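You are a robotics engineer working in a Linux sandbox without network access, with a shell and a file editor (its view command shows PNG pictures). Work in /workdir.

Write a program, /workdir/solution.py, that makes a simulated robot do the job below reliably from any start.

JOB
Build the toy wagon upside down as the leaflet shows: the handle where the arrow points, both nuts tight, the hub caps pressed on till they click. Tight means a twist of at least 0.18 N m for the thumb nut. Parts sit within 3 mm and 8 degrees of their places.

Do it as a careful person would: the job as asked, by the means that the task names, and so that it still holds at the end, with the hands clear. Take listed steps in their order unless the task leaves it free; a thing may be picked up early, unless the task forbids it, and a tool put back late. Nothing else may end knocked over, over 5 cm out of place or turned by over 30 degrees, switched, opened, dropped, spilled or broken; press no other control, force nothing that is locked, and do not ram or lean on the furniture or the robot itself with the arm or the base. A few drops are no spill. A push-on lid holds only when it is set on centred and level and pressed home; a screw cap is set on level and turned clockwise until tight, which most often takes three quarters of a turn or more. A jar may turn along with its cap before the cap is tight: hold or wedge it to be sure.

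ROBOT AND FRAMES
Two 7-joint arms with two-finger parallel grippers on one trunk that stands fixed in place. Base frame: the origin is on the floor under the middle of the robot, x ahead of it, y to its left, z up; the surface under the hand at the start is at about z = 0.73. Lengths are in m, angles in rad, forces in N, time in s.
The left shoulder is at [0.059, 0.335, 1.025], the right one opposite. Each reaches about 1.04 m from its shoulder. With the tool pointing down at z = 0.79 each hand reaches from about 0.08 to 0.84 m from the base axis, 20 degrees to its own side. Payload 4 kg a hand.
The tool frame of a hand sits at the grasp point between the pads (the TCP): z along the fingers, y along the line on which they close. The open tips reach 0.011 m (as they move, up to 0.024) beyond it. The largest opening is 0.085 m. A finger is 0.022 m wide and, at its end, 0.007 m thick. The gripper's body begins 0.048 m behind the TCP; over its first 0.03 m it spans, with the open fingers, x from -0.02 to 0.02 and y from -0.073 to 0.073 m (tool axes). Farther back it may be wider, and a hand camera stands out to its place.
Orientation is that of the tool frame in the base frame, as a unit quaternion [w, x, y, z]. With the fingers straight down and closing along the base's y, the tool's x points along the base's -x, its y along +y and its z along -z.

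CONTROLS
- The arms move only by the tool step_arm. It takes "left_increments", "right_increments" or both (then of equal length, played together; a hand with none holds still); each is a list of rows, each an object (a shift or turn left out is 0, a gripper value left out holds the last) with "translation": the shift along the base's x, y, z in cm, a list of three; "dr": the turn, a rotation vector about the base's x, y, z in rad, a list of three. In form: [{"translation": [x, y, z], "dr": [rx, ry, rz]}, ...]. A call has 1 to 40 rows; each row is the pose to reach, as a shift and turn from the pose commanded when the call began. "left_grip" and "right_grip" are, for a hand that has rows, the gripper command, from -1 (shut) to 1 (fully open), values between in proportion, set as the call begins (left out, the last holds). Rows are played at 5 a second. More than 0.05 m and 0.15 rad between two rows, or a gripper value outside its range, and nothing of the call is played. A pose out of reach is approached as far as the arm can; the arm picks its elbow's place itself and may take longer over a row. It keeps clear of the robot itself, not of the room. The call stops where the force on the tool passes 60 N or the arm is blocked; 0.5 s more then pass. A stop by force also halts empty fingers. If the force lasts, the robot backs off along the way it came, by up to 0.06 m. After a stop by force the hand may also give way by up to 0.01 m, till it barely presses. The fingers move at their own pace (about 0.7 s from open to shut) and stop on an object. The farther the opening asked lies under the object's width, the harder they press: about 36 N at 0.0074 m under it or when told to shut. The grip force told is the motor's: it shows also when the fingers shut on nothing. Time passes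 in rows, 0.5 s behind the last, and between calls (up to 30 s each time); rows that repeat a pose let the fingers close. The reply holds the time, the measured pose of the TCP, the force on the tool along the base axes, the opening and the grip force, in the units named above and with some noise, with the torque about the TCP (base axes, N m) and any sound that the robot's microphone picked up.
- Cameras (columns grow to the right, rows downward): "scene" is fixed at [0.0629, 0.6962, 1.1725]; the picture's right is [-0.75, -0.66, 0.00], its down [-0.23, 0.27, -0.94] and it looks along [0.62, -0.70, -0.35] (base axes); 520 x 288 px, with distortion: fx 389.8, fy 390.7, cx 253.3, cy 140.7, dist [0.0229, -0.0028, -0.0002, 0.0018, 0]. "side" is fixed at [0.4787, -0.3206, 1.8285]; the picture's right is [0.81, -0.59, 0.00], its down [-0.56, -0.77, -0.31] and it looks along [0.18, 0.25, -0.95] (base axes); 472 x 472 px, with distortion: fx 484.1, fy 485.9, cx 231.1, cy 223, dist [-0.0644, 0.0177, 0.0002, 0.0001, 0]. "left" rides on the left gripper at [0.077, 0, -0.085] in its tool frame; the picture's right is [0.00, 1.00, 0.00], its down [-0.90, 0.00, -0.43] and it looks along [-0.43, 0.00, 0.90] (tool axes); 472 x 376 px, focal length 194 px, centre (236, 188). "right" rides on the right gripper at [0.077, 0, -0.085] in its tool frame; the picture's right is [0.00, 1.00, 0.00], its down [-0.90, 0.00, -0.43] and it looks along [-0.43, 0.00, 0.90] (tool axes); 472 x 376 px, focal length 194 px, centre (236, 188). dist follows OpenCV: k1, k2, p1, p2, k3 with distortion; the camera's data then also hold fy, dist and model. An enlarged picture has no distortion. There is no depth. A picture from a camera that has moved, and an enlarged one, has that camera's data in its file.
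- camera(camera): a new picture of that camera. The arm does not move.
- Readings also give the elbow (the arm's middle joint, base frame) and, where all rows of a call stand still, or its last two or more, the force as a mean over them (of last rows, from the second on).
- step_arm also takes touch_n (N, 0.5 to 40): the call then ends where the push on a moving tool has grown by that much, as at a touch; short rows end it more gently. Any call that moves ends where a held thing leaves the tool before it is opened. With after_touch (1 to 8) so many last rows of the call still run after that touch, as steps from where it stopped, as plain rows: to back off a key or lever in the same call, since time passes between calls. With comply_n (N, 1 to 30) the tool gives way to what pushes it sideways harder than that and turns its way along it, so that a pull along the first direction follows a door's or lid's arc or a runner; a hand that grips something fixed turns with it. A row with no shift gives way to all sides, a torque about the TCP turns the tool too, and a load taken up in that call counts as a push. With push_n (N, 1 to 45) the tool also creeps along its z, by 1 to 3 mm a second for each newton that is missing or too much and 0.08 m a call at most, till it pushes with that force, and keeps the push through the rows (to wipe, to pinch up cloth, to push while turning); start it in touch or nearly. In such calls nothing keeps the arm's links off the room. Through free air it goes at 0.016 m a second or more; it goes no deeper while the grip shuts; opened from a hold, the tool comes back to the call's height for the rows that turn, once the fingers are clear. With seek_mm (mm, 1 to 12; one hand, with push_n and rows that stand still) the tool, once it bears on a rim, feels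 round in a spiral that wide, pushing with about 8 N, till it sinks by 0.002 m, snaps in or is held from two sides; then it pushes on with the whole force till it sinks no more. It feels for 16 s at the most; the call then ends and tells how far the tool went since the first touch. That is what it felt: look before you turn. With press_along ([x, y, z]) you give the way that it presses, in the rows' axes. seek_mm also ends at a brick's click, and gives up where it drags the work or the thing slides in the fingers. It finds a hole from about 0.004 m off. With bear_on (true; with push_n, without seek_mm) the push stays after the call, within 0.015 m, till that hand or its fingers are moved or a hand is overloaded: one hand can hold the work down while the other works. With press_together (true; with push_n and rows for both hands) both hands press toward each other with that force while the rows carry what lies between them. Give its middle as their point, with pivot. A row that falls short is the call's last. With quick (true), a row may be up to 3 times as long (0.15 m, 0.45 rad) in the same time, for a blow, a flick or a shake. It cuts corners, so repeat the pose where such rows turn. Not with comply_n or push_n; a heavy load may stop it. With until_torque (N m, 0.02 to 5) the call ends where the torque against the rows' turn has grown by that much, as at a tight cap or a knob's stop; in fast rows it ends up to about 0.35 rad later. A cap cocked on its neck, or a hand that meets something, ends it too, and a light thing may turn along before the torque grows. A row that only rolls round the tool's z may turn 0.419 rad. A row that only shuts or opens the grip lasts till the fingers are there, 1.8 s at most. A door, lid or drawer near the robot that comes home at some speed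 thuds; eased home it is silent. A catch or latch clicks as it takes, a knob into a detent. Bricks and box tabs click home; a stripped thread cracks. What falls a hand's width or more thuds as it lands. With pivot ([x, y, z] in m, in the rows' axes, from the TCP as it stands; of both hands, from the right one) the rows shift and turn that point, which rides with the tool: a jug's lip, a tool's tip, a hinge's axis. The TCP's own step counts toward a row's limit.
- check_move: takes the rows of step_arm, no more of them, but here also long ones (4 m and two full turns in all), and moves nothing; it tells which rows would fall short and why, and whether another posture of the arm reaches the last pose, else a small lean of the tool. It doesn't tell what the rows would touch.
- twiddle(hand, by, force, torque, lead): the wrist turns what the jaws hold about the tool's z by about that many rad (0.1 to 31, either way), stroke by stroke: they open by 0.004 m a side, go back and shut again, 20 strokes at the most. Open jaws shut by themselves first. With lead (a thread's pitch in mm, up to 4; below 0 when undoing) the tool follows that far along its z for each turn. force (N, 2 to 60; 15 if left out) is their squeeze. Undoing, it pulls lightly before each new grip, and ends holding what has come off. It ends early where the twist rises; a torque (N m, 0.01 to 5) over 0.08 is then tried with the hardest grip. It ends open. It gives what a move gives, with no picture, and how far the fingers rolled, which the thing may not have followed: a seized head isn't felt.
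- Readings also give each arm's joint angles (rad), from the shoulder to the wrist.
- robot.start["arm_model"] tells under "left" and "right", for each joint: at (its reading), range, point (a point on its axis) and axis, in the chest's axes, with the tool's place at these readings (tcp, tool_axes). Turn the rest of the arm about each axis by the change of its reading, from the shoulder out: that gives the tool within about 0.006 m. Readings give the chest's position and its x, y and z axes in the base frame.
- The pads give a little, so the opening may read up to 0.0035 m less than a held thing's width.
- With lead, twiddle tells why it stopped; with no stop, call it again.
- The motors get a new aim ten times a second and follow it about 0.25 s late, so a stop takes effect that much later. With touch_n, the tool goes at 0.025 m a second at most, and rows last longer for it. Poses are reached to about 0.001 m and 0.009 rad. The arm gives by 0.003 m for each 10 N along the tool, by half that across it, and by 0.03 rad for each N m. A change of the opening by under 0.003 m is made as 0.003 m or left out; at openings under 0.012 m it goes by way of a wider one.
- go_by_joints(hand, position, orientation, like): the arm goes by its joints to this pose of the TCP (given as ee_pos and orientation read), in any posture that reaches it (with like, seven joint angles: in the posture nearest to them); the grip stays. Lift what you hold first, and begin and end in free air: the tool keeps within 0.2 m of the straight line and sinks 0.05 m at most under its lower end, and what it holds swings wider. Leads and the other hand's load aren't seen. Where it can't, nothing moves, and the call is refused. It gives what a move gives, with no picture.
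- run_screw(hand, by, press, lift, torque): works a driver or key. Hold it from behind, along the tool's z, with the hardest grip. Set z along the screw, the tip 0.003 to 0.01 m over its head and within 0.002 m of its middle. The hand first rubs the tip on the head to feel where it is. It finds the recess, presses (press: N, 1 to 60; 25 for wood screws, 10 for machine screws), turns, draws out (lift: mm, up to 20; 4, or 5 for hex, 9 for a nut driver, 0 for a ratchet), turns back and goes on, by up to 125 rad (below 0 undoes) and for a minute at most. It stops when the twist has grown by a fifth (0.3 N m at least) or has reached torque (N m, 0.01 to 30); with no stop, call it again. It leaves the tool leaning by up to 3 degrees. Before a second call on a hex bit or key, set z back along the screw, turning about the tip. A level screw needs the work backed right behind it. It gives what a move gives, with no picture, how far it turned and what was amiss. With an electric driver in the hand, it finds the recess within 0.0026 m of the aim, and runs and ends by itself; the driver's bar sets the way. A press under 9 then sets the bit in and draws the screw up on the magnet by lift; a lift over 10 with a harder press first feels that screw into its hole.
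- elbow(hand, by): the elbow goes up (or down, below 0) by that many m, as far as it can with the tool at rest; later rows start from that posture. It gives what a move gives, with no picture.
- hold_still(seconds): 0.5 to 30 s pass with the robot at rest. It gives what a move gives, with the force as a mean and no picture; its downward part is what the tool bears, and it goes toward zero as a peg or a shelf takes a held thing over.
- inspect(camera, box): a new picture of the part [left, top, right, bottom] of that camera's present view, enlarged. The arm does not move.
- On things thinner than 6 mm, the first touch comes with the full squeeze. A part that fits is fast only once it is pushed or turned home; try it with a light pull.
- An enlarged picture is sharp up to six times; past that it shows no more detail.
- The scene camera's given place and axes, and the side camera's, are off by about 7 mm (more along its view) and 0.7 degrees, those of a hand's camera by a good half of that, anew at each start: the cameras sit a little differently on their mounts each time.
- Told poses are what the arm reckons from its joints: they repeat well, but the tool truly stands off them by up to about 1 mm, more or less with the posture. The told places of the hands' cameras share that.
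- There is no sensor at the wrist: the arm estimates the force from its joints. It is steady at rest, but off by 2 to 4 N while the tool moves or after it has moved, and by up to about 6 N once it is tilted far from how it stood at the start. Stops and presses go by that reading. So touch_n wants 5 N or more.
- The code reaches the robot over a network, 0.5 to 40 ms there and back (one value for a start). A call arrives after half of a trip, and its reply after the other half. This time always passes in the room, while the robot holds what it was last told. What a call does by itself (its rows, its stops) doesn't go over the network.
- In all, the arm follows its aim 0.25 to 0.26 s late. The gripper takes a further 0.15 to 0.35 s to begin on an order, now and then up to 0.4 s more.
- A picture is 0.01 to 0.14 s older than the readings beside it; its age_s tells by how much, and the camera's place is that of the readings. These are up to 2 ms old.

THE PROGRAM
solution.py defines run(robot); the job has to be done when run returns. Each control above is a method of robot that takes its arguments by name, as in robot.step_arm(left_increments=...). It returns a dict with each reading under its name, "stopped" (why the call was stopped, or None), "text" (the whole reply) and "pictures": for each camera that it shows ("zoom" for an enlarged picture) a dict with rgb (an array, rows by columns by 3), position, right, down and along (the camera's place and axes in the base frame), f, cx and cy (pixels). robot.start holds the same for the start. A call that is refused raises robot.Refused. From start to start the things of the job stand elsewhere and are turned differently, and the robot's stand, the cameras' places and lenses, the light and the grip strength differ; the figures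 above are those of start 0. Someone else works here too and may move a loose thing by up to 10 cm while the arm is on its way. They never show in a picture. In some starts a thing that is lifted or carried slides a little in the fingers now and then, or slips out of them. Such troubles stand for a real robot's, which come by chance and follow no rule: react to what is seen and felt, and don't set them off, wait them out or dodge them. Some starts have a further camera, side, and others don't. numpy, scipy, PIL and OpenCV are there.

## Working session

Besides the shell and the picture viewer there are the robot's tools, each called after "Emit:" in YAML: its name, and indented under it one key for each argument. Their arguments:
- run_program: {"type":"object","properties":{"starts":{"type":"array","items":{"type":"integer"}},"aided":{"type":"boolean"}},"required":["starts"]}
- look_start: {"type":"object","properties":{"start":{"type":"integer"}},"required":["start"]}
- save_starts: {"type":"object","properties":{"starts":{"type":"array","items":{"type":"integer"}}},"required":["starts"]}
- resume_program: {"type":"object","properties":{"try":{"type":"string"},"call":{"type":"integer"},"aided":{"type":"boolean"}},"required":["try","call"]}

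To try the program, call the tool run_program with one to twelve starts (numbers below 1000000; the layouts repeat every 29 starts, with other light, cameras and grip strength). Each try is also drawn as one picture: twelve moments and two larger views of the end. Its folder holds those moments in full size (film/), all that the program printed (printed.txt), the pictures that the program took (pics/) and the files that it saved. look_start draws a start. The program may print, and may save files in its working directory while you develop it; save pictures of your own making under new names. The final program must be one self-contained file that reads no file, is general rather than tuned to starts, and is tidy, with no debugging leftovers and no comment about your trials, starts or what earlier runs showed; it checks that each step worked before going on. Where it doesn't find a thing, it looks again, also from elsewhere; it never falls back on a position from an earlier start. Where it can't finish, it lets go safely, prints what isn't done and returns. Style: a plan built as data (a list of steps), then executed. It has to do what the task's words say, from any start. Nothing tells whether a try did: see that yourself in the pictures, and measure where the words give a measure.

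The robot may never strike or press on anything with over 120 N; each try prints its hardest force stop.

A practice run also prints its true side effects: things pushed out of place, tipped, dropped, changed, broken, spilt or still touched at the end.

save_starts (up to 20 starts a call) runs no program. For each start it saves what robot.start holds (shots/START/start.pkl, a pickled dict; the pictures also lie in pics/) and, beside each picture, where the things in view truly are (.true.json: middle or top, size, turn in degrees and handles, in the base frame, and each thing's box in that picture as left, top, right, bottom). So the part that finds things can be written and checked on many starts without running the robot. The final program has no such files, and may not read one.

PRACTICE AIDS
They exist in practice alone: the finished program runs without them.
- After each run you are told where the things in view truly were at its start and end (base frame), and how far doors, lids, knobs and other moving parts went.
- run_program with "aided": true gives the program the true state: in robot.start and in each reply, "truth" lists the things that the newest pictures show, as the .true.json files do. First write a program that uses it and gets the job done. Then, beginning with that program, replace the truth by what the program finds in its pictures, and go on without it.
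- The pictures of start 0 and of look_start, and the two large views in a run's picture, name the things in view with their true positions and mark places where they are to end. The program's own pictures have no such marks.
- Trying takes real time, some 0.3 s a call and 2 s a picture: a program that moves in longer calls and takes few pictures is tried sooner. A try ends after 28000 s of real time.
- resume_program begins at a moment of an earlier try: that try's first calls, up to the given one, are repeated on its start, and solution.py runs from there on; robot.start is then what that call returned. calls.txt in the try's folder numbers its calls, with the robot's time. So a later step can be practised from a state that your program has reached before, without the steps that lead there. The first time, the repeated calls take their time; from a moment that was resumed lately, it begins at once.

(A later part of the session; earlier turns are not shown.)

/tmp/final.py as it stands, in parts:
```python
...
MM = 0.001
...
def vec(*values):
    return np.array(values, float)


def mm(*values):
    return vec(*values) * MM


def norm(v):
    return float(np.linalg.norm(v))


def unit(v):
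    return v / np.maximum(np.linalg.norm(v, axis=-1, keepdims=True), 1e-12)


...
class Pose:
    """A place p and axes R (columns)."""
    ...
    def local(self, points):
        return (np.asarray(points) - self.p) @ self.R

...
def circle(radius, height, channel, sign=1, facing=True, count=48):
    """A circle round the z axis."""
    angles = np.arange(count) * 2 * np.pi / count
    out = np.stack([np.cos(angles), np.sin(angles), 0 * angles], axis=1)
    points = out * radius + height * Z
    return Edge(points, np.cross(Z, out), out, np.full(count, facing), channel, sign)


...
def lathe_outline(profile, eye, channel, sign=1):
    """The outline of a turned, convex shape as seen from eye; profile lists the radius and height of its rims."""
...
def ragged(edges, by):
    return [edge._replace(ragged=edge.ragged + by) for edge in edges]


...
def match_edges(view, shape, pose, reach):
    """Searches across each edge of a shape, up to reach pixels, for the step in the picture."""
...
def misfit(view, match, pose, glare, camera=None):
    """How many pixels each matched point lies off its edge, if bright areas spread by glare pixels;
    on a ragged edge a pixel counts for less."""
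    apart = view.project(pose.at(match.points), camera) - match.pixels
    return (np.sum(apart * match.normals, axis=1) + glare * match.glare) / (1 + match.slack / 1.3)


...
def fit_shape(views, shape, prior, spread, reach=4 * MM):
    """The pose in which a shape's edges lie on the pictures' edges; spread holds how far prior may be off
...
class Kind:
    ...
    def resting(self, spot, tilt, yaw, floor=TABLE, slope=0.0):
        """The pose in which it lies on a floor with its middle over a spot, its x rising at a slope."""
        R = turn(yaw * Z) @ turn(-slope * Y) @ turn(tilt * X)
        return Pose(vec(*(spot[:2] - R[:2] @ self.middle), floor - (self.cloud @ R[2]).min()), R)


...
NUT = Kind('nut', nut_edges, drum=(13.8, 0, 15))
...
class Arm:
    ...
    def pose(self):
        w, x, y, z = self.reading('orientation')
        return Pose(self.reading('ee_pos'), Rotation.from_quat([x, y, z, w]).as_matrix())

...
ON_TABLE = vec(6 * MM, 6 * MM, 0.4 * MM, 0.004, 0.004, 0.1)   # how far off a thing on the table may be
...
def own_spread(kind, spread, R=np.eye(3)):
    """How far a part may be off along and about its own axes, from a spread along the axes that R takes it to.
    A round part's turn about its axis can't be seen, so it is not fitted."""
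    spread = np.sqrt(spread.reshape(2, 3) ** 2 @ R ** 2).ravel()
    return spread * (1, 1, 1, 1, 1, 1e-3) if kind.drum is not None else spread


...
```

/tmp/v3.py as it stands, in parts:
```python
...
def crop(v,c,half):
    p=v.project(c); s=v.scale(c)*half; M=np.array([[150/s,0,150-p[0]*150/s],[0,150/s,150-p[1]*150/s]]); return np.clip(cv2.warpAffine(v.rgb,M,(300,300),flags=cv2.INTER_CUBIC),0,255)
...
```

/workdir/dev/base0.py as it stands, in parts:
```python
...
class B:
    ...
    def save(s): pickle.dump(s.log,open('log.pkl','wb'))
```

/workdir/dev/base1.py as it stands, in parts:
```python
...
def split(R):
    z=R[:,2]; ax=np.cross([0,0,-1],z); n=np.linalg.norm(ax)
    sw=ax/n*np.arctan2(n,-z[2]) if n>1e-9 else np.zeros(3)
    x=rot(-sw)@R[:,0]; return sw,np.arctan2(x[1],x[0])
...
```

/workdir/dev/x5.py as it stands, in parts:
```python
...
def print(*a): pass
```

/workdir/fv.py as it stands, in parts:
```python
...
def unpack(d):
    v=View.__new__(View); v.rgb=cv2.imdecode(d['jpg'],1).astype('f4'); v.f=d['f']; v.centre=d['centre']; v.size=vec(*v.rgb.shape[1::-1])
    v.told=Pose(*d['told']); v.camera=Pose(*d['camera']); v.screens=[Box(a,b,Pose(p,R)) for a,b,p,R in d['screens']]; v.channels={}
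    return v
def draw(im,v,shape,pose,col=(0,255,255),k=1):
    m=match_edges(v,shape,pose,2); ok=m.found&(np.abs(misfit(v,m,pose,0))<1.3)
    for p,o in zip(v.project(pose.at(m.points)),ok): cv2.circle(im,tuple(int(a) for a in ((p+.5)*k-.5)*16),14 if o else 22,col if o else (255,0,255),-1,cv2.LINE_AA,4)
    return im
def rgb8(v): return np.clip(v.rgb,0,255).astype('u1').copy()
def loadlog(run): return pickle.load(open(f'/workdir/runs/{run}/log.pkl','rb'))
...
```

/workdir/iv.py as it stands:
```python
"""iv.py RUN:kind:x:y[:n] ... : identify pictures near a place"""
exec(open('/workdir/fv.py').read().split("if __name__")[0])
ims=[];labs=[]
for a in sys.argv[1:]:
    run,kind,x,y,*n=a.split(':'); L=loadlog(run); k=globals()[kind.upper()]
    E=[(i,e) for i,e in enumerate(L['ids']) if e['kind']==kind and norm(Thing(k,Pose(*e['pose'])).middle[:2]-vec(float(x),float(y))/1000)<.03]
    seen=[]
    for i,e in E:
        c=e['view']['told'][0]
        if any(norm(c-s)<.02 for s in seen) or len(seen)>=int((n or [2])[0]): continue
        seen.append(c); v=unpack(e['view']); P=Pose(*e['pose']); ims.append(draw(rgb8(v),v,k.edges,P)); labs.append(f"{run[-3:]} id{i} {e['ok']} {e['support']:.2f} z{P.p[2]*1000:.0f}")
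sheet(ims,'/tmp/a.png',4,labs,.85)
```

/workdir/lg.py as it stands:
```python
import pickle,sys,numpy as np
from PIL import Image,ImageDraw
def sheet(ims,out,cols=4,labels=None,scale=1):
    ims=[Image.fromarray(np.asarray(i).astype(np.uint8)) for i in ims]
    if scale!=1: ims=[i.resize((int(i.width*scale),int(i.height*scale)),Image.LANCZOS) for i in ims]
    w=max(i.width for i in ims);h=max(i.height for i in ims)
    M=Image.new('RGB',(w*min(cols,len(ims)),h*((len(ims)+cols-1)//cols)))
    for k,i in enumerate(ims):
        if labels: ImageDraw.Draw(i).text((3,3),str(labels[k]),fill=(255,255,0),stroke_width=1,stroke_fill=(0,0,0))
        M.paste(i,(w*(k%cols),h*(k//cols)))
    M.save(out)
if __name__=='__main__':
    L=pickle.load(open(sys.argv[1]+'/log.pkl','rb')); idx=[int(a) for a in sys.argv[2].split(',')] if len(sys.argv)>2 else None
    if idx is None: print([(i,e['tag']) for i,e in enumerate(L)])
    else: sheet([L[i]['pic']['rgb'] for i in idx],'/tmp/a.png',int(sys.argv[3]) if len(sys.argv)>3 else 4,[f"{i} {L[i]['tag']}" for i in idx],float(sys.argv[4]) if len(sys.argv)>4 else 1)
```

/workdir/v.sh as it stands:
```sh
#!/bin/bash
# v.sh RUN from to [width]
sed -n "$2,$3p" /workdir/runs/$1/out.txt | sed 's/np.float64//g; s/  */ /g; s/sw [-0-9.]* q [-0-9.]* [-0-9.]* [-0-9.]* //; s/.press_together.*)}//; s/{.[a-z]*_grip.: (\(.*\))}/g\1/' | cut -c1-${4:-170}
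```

View /tmp/a.png

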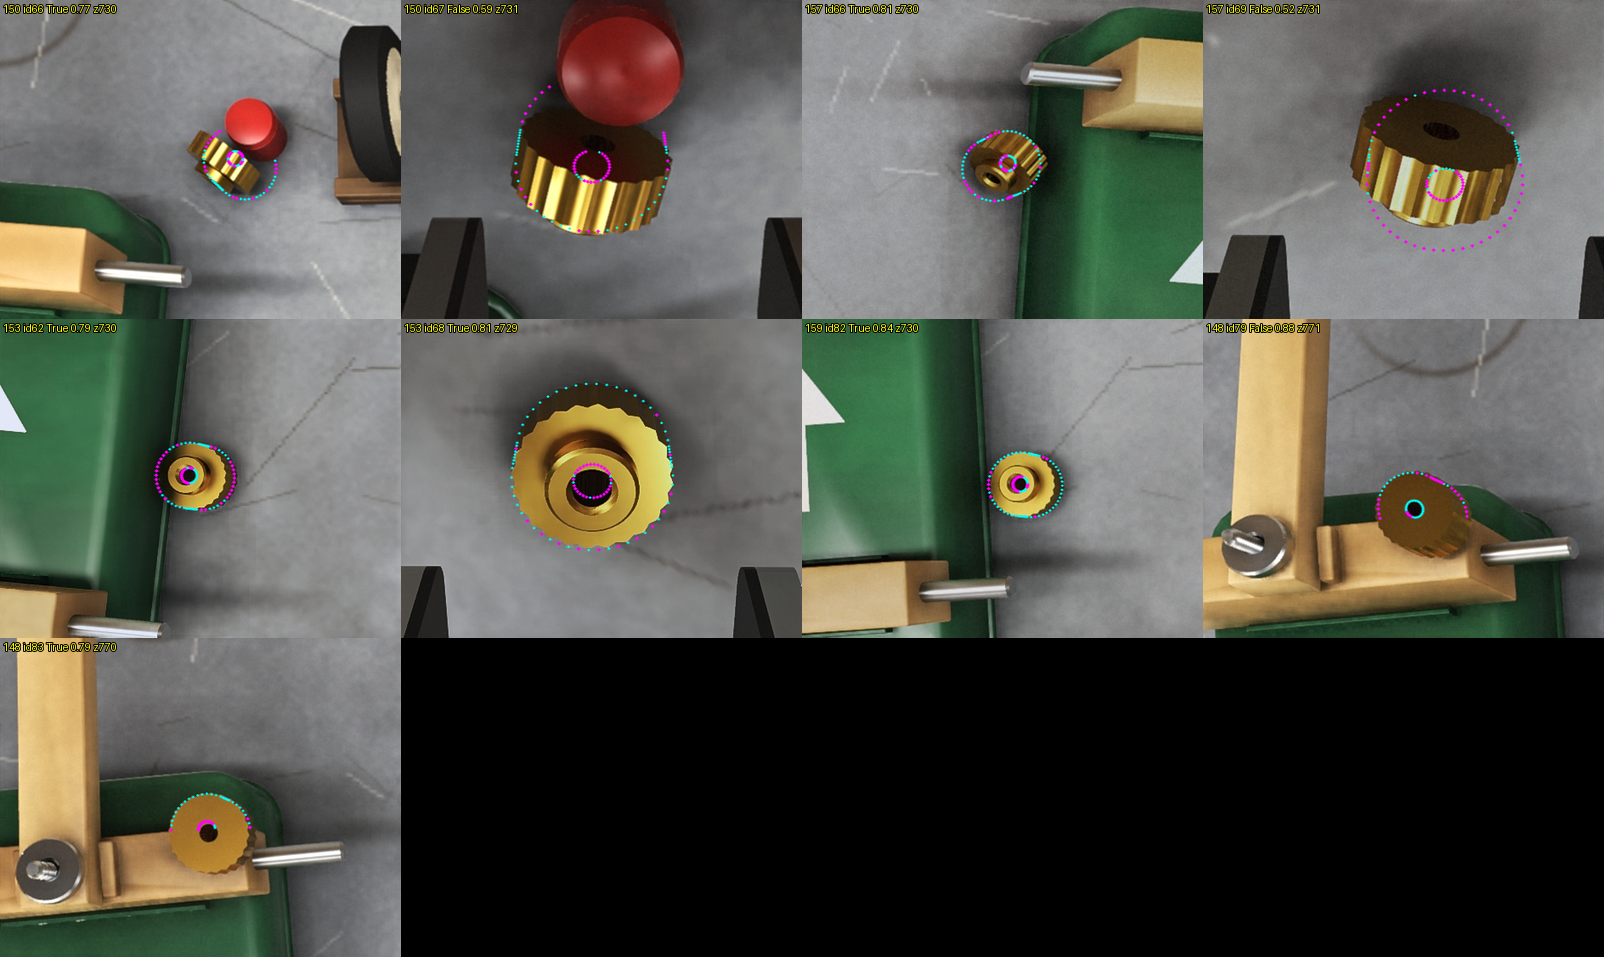

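```bash
cd /workdir && ./v.sh 032_start149 660 800 170 | grep -v "^ #\|^review\|^survey\|^recover\|exam\|check_load" | head -40; ./v.sh 032_start152 108 135 170 | grep -v "^ #"
```

```text
fit_part rear right cap [#636 cpu 159 real 2057]
pick right cap [ 624.7 -178.9 730. ] [1.75, 0.78, -0.0] -> [524.2 -93.5 788. ] [-1.63, -0.79, -0.0] score 1.79 [#636 cpu 159 real 2057]
 fit81 pick cap_edges sup 1.00 n 50 at [ 624.4 -178.7 730.1] d [-0.2 0.2 0.2] dr [-0. -0. -0.]
line_up [#647 cpu 160 real 2090]
TROUBLE INJECTED drop of cap at [ 594.9 -176. 783.3]
TROUBLE line_up the cap slipped out of the fingers
 ov58 x1 ids 3 bed [599.2 -13.3] -3.3 bias [-0.1 0.5 0. ] TILTED cap [637.9 210. 741.1] 90 TILTED cap [ 580. -231.6 741. ] 90
TROUBLE LIES [((0.534, 0.084, 0.788), 90), ((0.579, -0.231, 0.741), 88), ((0.637, 0.21, 0.741), 88), ((0.645, -0.292, 0.739), 0)]
fit_part rear right cap [#661 cpu 164 real 2144]
pick right cap [ 645.7 -292.7 730. ] [1.57, 0.78, -0.0] -> [524.5 -93.3 788. ] [-1.63, -0.79, -0.0] score 0.81 [#661 cpu 164 real 2144]
 fit82 pick cap_edges sup 1.00 n 49 at [ 645.2 -292.1 730.1] d [-0.5 0.6 0.1] dr [-0. -0. -0.]
line_up [#672 cpu 164 real 2174]
TROUBLE line_up the cap slipped out of the fingers
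 id95 cap NO l s 0.23 sup 0.65/48 at [857.8 -49.3 741.1] tilt 1.57
 id96 cap NO r s 0.09 sup 0.76/45 at [855.6 -8.8 741.1] tilt 1.57
 id97 cap NO l s 0.11 sup 0.75/48 at [836.9 -34.3 740.9] tilt 1.57
 id98 cap NO r s 0.08 sup 0.72/36 at [850. -33.3 741.3] tilt 1.57
 id99 cap NO l s 0.30 sup 0.51/47 at [836. -59.8 729.9] tilt 0.00
 id100 cap NO r s 0.13 sup 0.71/51 at [833.8 -4.5 741.1] tilt 1.58
 id101 cap NO l s 0.26 sup 0.68/47 at [868.6 -62.1 741.3] tilt 1.57
 id102 cap NO r s 0.19 sup 0.65/43 at [872. -5.5 741.2] tilt 1.57
 ov60 x4 ids 10 bed [599.1 -13.3] -3.3 bias [-0. 0.5 0.1] MISSING {'cap': 1} TILTED cap [637.9 210. 741.1] 90 TILTED cap [ 580. -231.6 741. ] 90
fit_part rear right cap [#706 cpu 174 real 2256]
pick left cap [631.4 203.9 741.1] [0.76, -0.52, -0.0] -> [650. 200. 730.] [-1.75, 1.05, -0.0] score 1.62 [#706 cpu 182 real 2265]
 fit83 pick cap_edges sup 0.75 n 64 at [631.3 203.5 740.6] d [-0. -0.3 -0.5] dr [-0. 0. 0.8]
 id103 cap ok l s 1.00 sup 0.94/64 at [635.4 207.5 732. ] tilt 0.00
TROUBLE pick the cap lies otherwise than it seemed
 id106 cap NO l s 0.26 sup 0.67/48 at [857.7 -48.8 741. ] tilt 1.57
 id107 cap NO r s 0.14 sup 0.73/44 at [855.4 -13.3 730.5] tilt 0.03
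 id108 cap NO l s 0.16 sup 0.68/40 at [845.6 -35.8 741.3] tilt 1.57
 id109 cap NO l s 0.34 sup 0.49/47 at [838.5 -65.9 741.2] tilt 1.57
 id110 cap NO r s 0.17 sup 0.60/50 at [824.2 1.8 741.1] tilt 1.57
 id111 cap NO l s 0.26 sup 0.72/47 at [868.6 -61.8 741.3] tilt 1.57
 id112 cap NO r s 0.16 sup 0.66/44 at [871.4 -6. 741.2] tilt 1.57
 ov68 x4 ids 9 bed [599.1 -13.2] -3.3 bias [-0. 0.8 0.1] MISSING {'cap': 1} TILTED cap [ 580. -231.6 741. ] 90 ODD cap [635.4 207.5 741. ] err 3 tilt 0/88
fit_part rear right cap [#740 cpu 193 real 2337]
pick right cap [635.4 207.5 732. ] [1.22, 0.78, 0.0] -> [524.4 -93.3 788. ] [-1.63, -0.79, -0.0] score -1.11 [#740 cpu 193 real 2338]
 fit84 pick cap_edges sup 0.39 n 49 at [636.6 208.6 732. ] d [ 1.3 1.2 -0. ] dr [-0. -0. 0.]
 id113 cap ok r s 1.00 sup 1.00/59 at [631.5 203.3 741.9] tilt 1.57
TROUBLE pick the cap lies otherwise than it seemed
TROUBLE INJECTED drop of beam at [528.2 -13.7 860.6]
TROUBLE line_up the beam slipped out of the fingers
recover [#131 cpu 53 real 426]
survey [#133 cpu 53 real 432]
 id40 washer NO r s 0.33 sup 0.63/89 at [490.1 -48.7 770.1] tilt 0.00
 id41 washer NO r s 0.31 sup 0.48/73 at [509.4 -70.2 770.1] tilt 0.03
 id42 washer NO r s 0.30 sup 0.49/88 at [ 502.7 -129.5 769.7] tilt 0.00
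 id43 washer NO l s 0.27 sup 0.44/73 at [526.1 -72.4 775.1] tilt 0.37
 id44 washer NO l s 0.26 sup 0.18/88 at [491.6 473.7 730.2] tilt 0.00
 id45 washer NO r s 0.23 sup 0.38/88 at [ 524.2 -101.7 770.3] tilt 0.00
 ov12 x1 ids 10 bed [589.4 -55.1] 10.7 bias [0.2 1.1 0.1] ODD beam [502.3 31.2 775.4] err 4 tilt 91/96 TILTED beam [502.3 31.2 775.4] 91 ODD washer [ 804.4 -158.6 741. ] 
TROUBLE LIES [((0.5, 0.028, 0.768), 96), ((0.741, -0.349, 0.747), 0)]
slide_bed [#145 cpu 63 real 465]
TROUBLE slide_bed no hand can take the bed by a bolt
recover [#145 cpu 63 real 466]
survey [#145 cpu 63 real 466]
 ov14 x1 ids 3 bed [589.4 -55.1] 10.7 bias [0.2 1. 0. ] ODD beam [502.3 31.2 775.4] err 4 tilt 91/96 TILTED beam [502.3 31.2 775.4] 91
slide_bed [#150 cpu 67 real 480]
TROUBLE slide_bed no hand can take the bed by a bolt
recover [#150 cpu 68 real 480]
survey [#150 cpu 68 real 480]
 id52 washer NO r s 0.33 sup 0.60/89 at [489.9 -49.3 770.1] tilt 0.00
```

```bash
cd /workdir && python - <<'E'
from PIL import Image
import glob
ims=[]
for s in (152,150,151,156):
    im=Image.open(f'runs/032_start{s}/film.png'); ims.append(im.crop((0,620,640,980)))
W=Image.new('RGB',(1280,720))
for i,im in enumerate(ims): W.paste(im,(640*(i%2),360*(i//2)))
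W.save('/tmp/b.png')
E
ls runs/032_start152/film | head -20; python iv.py 032_start152:beam:500:28:3 032_start150:cap:765:-86:2 032_start151:washer:695:-56:2 032_start149:cap:579:-231:2
```

```text
00_0s.png
01_23s.png
02_40s.png
03_64s.png
04_83s.png
05_98s.png
06_116s.png
07_132s.png
08_160s.png
09_195s.png
10_220s.png
11_250s.png
```

View /tmp/a.png

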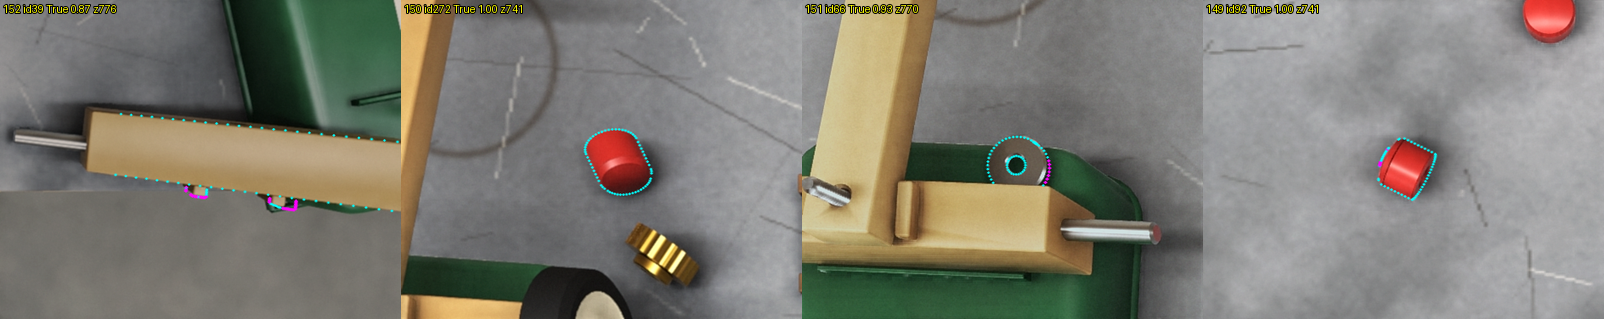

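```bash
cd /workdir && python - <<'E'
import glob,re
for f in sorted(glob.glob('runs/0[23]*/out.txt')):
    L=open(f).read().split('\n')
    for i,l in enumerate(L):
        if 'slipped out' in l and not any('INJECTED' in x for x in L[max(i-4,0):i]):
            c=lambda x:re.sub(r'F \[.*?\]|sw .*? w |\{.*','',re.sub(' +',' ',x))[:95]
            print(f[5:-8],l.split()[3],'|',c(L[i-3] if '#' in L[i-3][:4] else L[i-4])[:48],'|',c(L[i-2])[:48],'|',c(L[i-1]))
E
```

```text
022_start34 nut |  #324 451s pick 3 r [ 790.4 -342.8 758.3]  38.7/ |  #325 453s pick 6 r [ 790.6 -342.5 758.8]  26.9/ |  #326 454s pick 4 r [ 790.3 -342.8 778.6]  0.0/30 row 4 (right hand): the held thing left the t
026_start102 beam |  #159 229s pick 4 r [ 575. -292.6 784.7]  24.1/3 |  #160 230s travel 5 r [ 575.4 -292.6 854.5]  24. |  #161 232s travel 9 r [ 551. -151.5 857.4]  0.0/28 row 5 (right hand): the held thing left the 
026_start87 nut |  #265 574s pick 4 r [ 567.4 -390. 779.7]  27.9/3 | line_up [#265 cpu 77 real 1494] |  #266 576s travel 4 r [ 567.1 -390.3 813.6]  0.0/17 row 3 (right hand): the held thing left the
027_start92 wheel |  #619 807s g 4 l [535.9 93.6 800.9]  0.0/29  | line_up [#619 cpu 188 real 1471] |  #620 808s g 3 r [ 523.1 -127.6 845.9]  0.0/29 row 3 (right hand): the held thing left the tool
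027_start99 wheel |  #372 575s g 13 r [ 520.5 -117.7 803.1]  34.8/18 |  #373 576s g 13 r [ 522.6 -117.7 807.3]  25.6/14 |  #374 577s g 3 r [ 522.8 -119.5 811.5]  0.0/19 
028_start116 wheel |  #166 301s pick 4 r [ 766.5 -389.8 770.5]  57.5/ |  #167 302s travel 2 r [ 766.4 -390. 780.1]  57.5 |  #168 305s travel 21 r [ 766. -381.5 786. ]  0.0/16 row 9 (right hand): the held thing left the
028_start116 slipped |  #167 302s travel 2 r [ 766.4 -390. 780.1]  57.5 |  #168 305s travel 21 r [ 766. -381.5 786. ]  0.0 | TROUBLE set_down the wheel slipped out of the fingers
029_start122 cap |  #505 1193s back_up 3 l [531.4 100.4 800.7]  0.0 | line_up [#505 cpu 143 real 3289] |  #506 1200s travel 33 r [ 534.8 -152.7 797.2]  0.0/33 row 33 (right hand): the held thing left 
029_start124 washer |  #248 395s pick 4 r [ 874.8 -237.7 780.8]  22.3/ |  #249 397s travel 4 r [ 874.2 -238.1 830.9]  22. |  #250 400s travel 25 r [729.4 -87.7 853.8]  0.0/25 row 17 (right hand): the held thing left the
029_start124 cap |  #510 1192s back_up 3 l [539.9 108.3 800. ]  0.0 | line_up [#510 cpu 144 real 2997] |  #511 1198s travel 34 r [ 527.9 -151.6 796.5]  0.0/26 row 31 (right hand): the held thing left 
029_start127 beam |  #129 207s pick 4 r [ 522.2 -248.2 783.7]  23.9/ |  #130 209s travel 5 r [ 522.8 -247.7 854.1]  23. |  #131 211s travel 8 r [668.1 -23.4 871.4]  0.0/32 row 8 (right hand): the held thing left the t
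029_start127 handle |  #209 351s pick 4 l [785.4 325.5 778.5]  23.9/0  | line_up [#209 cpu 80 real 664] |  #210 352s travel 4 l [785.5 325.5 781.9]  0.0/32 row 1 (left hand): the held thing left the to
029_start128 beam |  #86 138s pick 4 r [ 547.6 -275.2 785. ]  23.2/3 |  #87 139s travel 5 r [ 547.2 -274.6 854.2]  23.2 |  #88 141s travel 8 r [528.5 -17.2 860.8]  0.0/31 row 8 (right hand): the held thing left the to
030_start131 beam |  #183 280s g 4 l [559.8 261.2 784. ]  24.0/30  | line_up [#183 cpu 72 real 427] |  #184 281s g 5 l [560. 260.8 841.4]  0.0/22 row 4 (left hand): the held thing left the tool; th
030_start132 handle |  #223 353s g 4 l [798.8 289.4 778.5]  11.9/40  |  #224 355s g 5 l [798.6 290.3 838.3]  11.9/40  |  #225 356s g 11 l [780.5 340.3 838.3]  0.0/32 row 6 (left hand): the held thing left the tool; 
030_start132 nut |  #564 860s g 4 r [ 710.5 -366.3 779.5]  27.5/40  |  #565 862s g 4 r [ 710.9 -365.6 828.9]  27.5/39  |  #566 864s g 10 r [671.7 -62. 861.5]  0.0/25 row 8 (right hand): the held thing left the tool; 
032_start148 beam |  #203 320s g 4 r [ 566. -319.7 778. ]  36.1/35  |  #204 321s g 3 r [ 566.2 -319.8 807.5]  36.1/35  |  #205 323s g 19 r [ 619.1 -343.4 808.3]  0.0/26 row 6 (right hand): the held thing left the too
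032_start149 cap |  #672 1054s g 3 l [535.9 104.7 801.1]  0.0/29  |  #673 1056s g 3 r [ 645.3 -301.5 797.7]  21.9/35 |  #674 1063s g 34 r [ 522.1 -147.6 797.1]  0.0/29 row 34 (right hand): the held thing left the t
```

```bash
cd /workdir && python - <<'E'
exec(open('/workdir/fv.py').read().split("if __name__")[0])
ims=[];labs=[]
for r in sorted(glob.glob('runs/032_*'))+sorted(glob.glob('runs/028_*')):
    L=loadlog(r[5:])
    for i,f in enumerate(L['fits']):
        if f['shape']=='cap_edges' and f['who']!='check_load':
            v=unpack(f['view']); P=Pose(*f['pose']); e=unit(P.local(v.camera.p))
            if e[2]<-.2: ims.append(draw(rgb8(v),v,cap_edges,P)); labs.append(f"{r[-3:]} {i} {f['support']:.2f} e{e[2]:.2f}")
print(labs); sheet(ims[:8],'/tmp/a.png',4,labs[:8],.8)
E
```

```text
['148 105 0.86 e-0.95', '151 90 0.85 e-0.95', '153 88 0.90 e-0.95', '159 96 0.89 e-0.95', '101 49 0.89 e-0.76', '101 52 0.85 e-0.95', '103 45 0.92 e-0.75', '103 48 0.90 e-0.95', '104 45 0.93 e-0.77', '104 48 0.84 e-0.96', '105 48 0.92 e-0.76', '105 51 0.91 e-0.95', '106 45 0.00 e-0.76', '116 44 0.75 e-0.29', '116 47 0.89 e-0.94']
```

View /tmp/a.png

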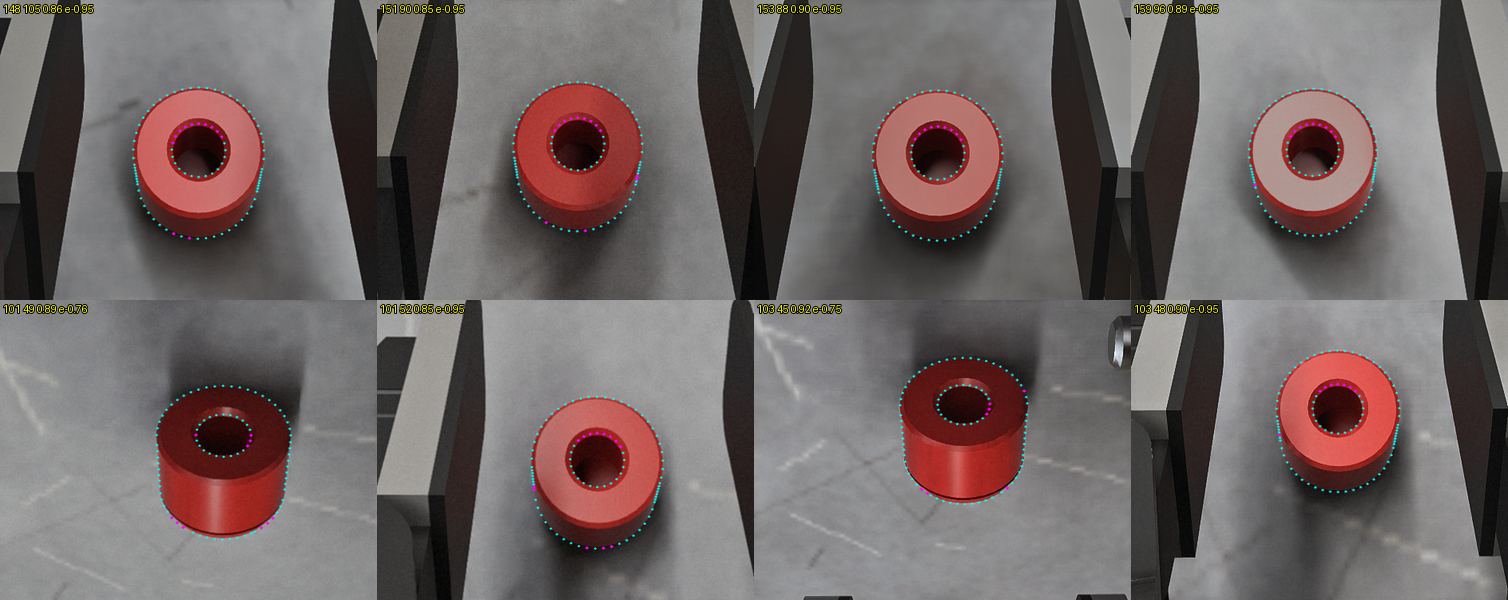

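```bash
cd /workdir && python - <<'E'
exec(open('/workdir/fv.py').read().split("if __name__")[0])
L=loadlog('032_start149'); ims=[];labs=[]
for f in (L['fits'][83],L['ids'][103]):
    v=unpack(f['view']); P=Pose(*f['pose']); ims.append(draw(rgb8(v),v,cap_edges,P)); labs.append('%.2f e%.2f'%(f['support'],unit(P.local(v.camera.p))[2]))
for r,k in (('032_start154',-1),('032_start156',-1)):
    S=loadlog(r)['surveys']; v=unpack(S[-7]['view']); ims.append(rgb8(v)); labs.append(r)
sheet(ims,'/tmp/a.png',4,labs,.85)
E
sed -n 1,75p so.py
```

```text
"""Offline survey on mosaics."""
exec(open('/workdir/fv.py').read().split("if __name__")[0])
H=open('/workdir/dev/harness.py').read(); exec(H[H.index('def truth_things'):H.index('def truth_survey')])
import copy,time,os
START=pickle.load(open('/workdir/shots/0/start.pkl','rb'))
class R:
    start=START
    def inspect(s,camera,box):
        e=s.entry[camera=='right']; l,t,r,b=box
        W,Hh=472,376; k=min(W/(r-l),Hh/(b-t)); w,h=int(round((r-l)*k)),int(round((b-t)*k))
        whole=unpack(e['view']); f0=194.0
        # the base camera: focal length from the tiles
        t0=unpack(e['tiles'][0][1]); k0=t0.size[1]/e.get('tile_h',96); f0=t0.f/k0; c0=(t0.centre+.5)/k0+e['tiles'][0][0]
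        f=f0*k; c=(c0-(l,t))*k
        if (r-l)>300: v=whole; rgb=v.rgb; f=v.f; c=v.centre+.5
        else:
            gx,gy=np.meshgrid(np.arange(w,dtype='f4'),np.arange(h,dtype='f4')); rgb=None
            for v in [whole]+[unpack(x[1]) for x in e['tiles']]:
                mx=((gx+.5-c[0])/f*v.f+v.centre[0]).astype('f4'); my=((gy+.5-c[1])/f*v.f+v.centre[1]).astype('f4')
                im=cv2.remap(v.rgb,mx,my,cv2.INTER_LINEAR,borderMode=cv2.BORDER_REPLICATE)
                if rgb is None: rgb=im
                else:
                    m=(mx>=-.5)&(my>=-.5)&(mx<=v.size[0]-.5)&(my<=v.size[1]-.5); rgb[m]=im[m]
        P=whole.told; s.n+=1
        return {'pictures':{'zoom':dict(rgb=rgb,f=f,cx=c[0],cy=c[1],position=P.p,right=P.x,down=P.y,along=P.z)}}
def mosaics():
    return [(os.path.basename(os.path.dirname(f)),k) for f in sorted(glob.glob('/workdir/runs/*/mosaic.pkl')) for k in range(len(pickle.load(open(f,'rb'))))]
def setup(run,k):
    r=R(); r.n=0; r.entry=pickle.load(open(f'/workdir/runs/{run}/mosaic.pkl','rb'))[k]; cell=Cell(r); cell.readings=dict(r.start); cell.park=lambda a:None
    for arm,s in zip(cell.arms,r.entry):
        q=Rotation.from_matrix(s['tool'][1]).as_quat(); cell.readings.update({arm.name+'_ee_pos':s['tool'][0],arm.name+'_orientation':[q[3],*q[:3]],arm.name+'_grip_width':s['opening']})
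        arm.calibrated=True; arm.mount=s['mount']; arm.move=lambda *a:None
    cell.raw=list({(t['name'],tuple(t['centre'])):t for s in r.entry for t in s['truth']}.values())
    cell.truth=truth_things(cell.raw)
    return cell
def report(cell):
    out=[]
    for t in cell.wagon()[:1]+cell.things:
        c=[o for o in cell.raw if o['name'].endswith(t.kind.name)]
        if c:
            mid=t.pose.at((t.kind.cloud.min(0)+t.kind.cloud.max(0))/2) if t.kind in (HANDLE,) else t.middle
            o=min(c,key=lambda o:norm(vec(*o['centre'])-mid)); tilt=np.degrees(angle_between(t.pose.z,Z))
            out.append('%s %.1f'%(t.kind.name,1000*norm((vec(*o['centre'])-mid)[:2]))+(' t%.0f/%.0f'%(tilt,o['tilt']) if abs(tilt-o['tilt'])>5 else ''))
        else: out.append(t.kind.name+str((t.pose.p[:2]*1000).round().astype(int)))
    return 'MISSING %s '%{l.kind.name:missing(cell,l) for l in LOOKS if missing(cell,l)}+' '.join(out)
def offline(run,k):
    cell=setup(run,k); globals()['LOOKOUTS']=[]
    t0=time.time(); survey(cell); print(run,k,'%.0fs'%(time.time()-t0),'pics',cell.robot.n,report(cell))
    return cell
LOG=[]
_fs=fit_shape; _id=identify
def fit_shape(views,shape,prior,*a):
    f=_fs(views,shape,prior,*a); LOG[-1]['fits'].append((views[0],shape,prior,f)) if LOG else 0; return f
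def identify(cell,seed,kind):
    LOG.append(dict(kind=kind,seed=seed,fits=[])); r=LOG[-1]['thing']=_id(cell,seed,kind); return r
def tile(e):
    v,shape,prior,f=next((x for x in e['fits'] if e['thing'] and x[3].pose is e['thing'].pose),None) or max(e['fits'],key=lambda x:x[3].merit)
    return draw(rgb8(v),v,shape,f.pose),'%s s%.2f %.2f/%d t%.1f'%('OK' if e['thing'] else 'no',e['seed'].strength,f.support,f.count,angle_between(f.pose.z,Z)),f.support
#MAIN
if __name__=='__main__':
    M=mosaics(); I=[a for a in sys.argv[1:] if a[0].isdigit()]; K=[a for a in sys.argv[1:] if not a[0].isdigit()]
    import multiprocessing as mp
    def job(i):
        del LOG[:]; offline(*M[i]); sys.stdout.flush(); return [(e['kind'].name,bool(e['thing']),e['thing'] and round(angle_between(e['thing'].pose.z,Z),1),M[i],tile(e)) for e in LOG if e['fits']]
    cv2.setNumThreads(1)
    with mp.Pool(2) as P: out=sum(P.map(job,idxs(I[0]) if I else range(len(M)),1),[])
    pickle.dump(out,open('/tmp/tiles.pkl','wb'))
```

View /tmp/a.png

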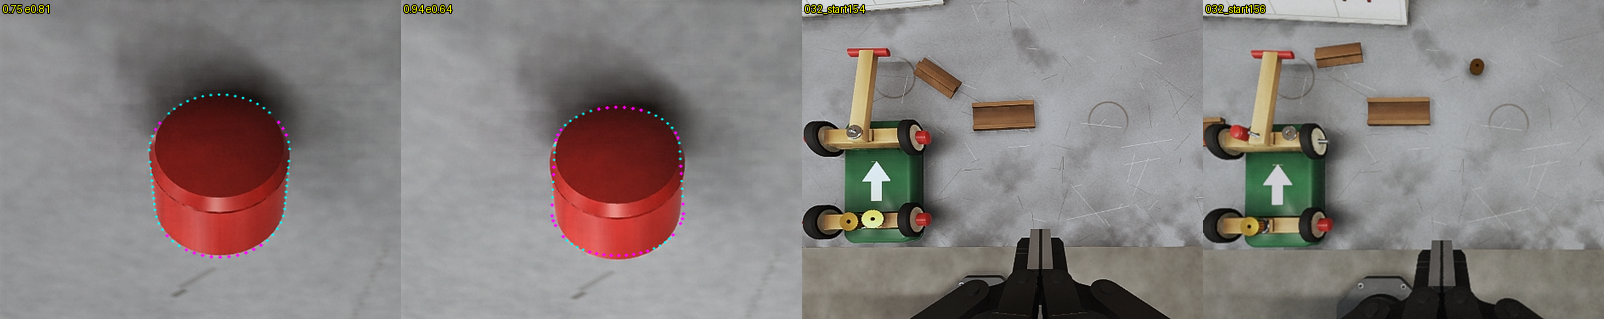

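```bash
cd /workdir && python - <<'E'
exec(open('/workdir/fv.py').read().split("if __name__")[0])
L=loadlog('032_start153'); e=L['ids'][68]; v=unpack(e['view']); P=Pose(*e['pose'])
prior=NUT.resting(vec(.582,-.082,0),np.pi,0)
rim=lambda eye: ragged(lathe_outline(mm((13.55, 4.6), (13.55, 14.8)), eye, None), 0.35 * MM)
f=fit_shape([v],rim,prior,own_spread(NUT,ON_TABLE,prior.R),.008); print(f.pose.p*1000,f.support)
for z in (0,.5,1.0):
    out=[]
    for r in np.arange(2.8,9,.1):
        sh=lambda eye:[circle(r*MM,z*MM,None,count=32)]
        g=fit_shape([v],sh,f.pose,own_spread(NUT,ON_TABLE*(.1,.1,.1,1,1,1),prior.R),0); m=match_edges(v,sh,g.pose,2); err=misfit(v,m,g.pose,0)
        if g.support>.8: out.append('%.1f:%.2f/%.1f/%.2f'%(r,g.support,np.median(err),1000*norm(g.pose.p-f.pose.p)))
    print(z,*out)
E
```

```text
[581.2  -81.86 745.  ] 0.953125
0 4.3:0.97/-0.4/0.15 4.4:0.94/0.2/0.20 7.2:1.00/-0.6/0.14 7.3:1.00/0.1/0.14 7.4:0.91/-0.2/0.33 7.5:0.88/0.3/0.38 7.9:0.97/-0.4/0.18 8.0:1.00/0.1/0.23
0.5 4.3:0.97/-0.5/0.39 4.4:0.94/0.1/0.45 4.5:0.84/0.7/0.51 7.2:0.84/-0.6/0.36 7.3:1.00/-0.1/0.39 7.4:0.88/0.0/0.53 7.5:0.91/0.1/0.64 8.0:1.00/-0.1/0.06 8.1:1.00/0.5/0.07
1.0 4.3:0.91/-0.6/0.63 4.4:0.97/0.0/0.71 4.5:0.94/0.5/0.73 7.3:1.00/-0.3/0.65 7.4:0.81/0.1/0.73 7.5:0.91/-0.1/0.89 7.6:0.81/-0.0/0.76 8.0:1.00/-0.3/0.30 8.1:1.00/0.3/0.31
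```

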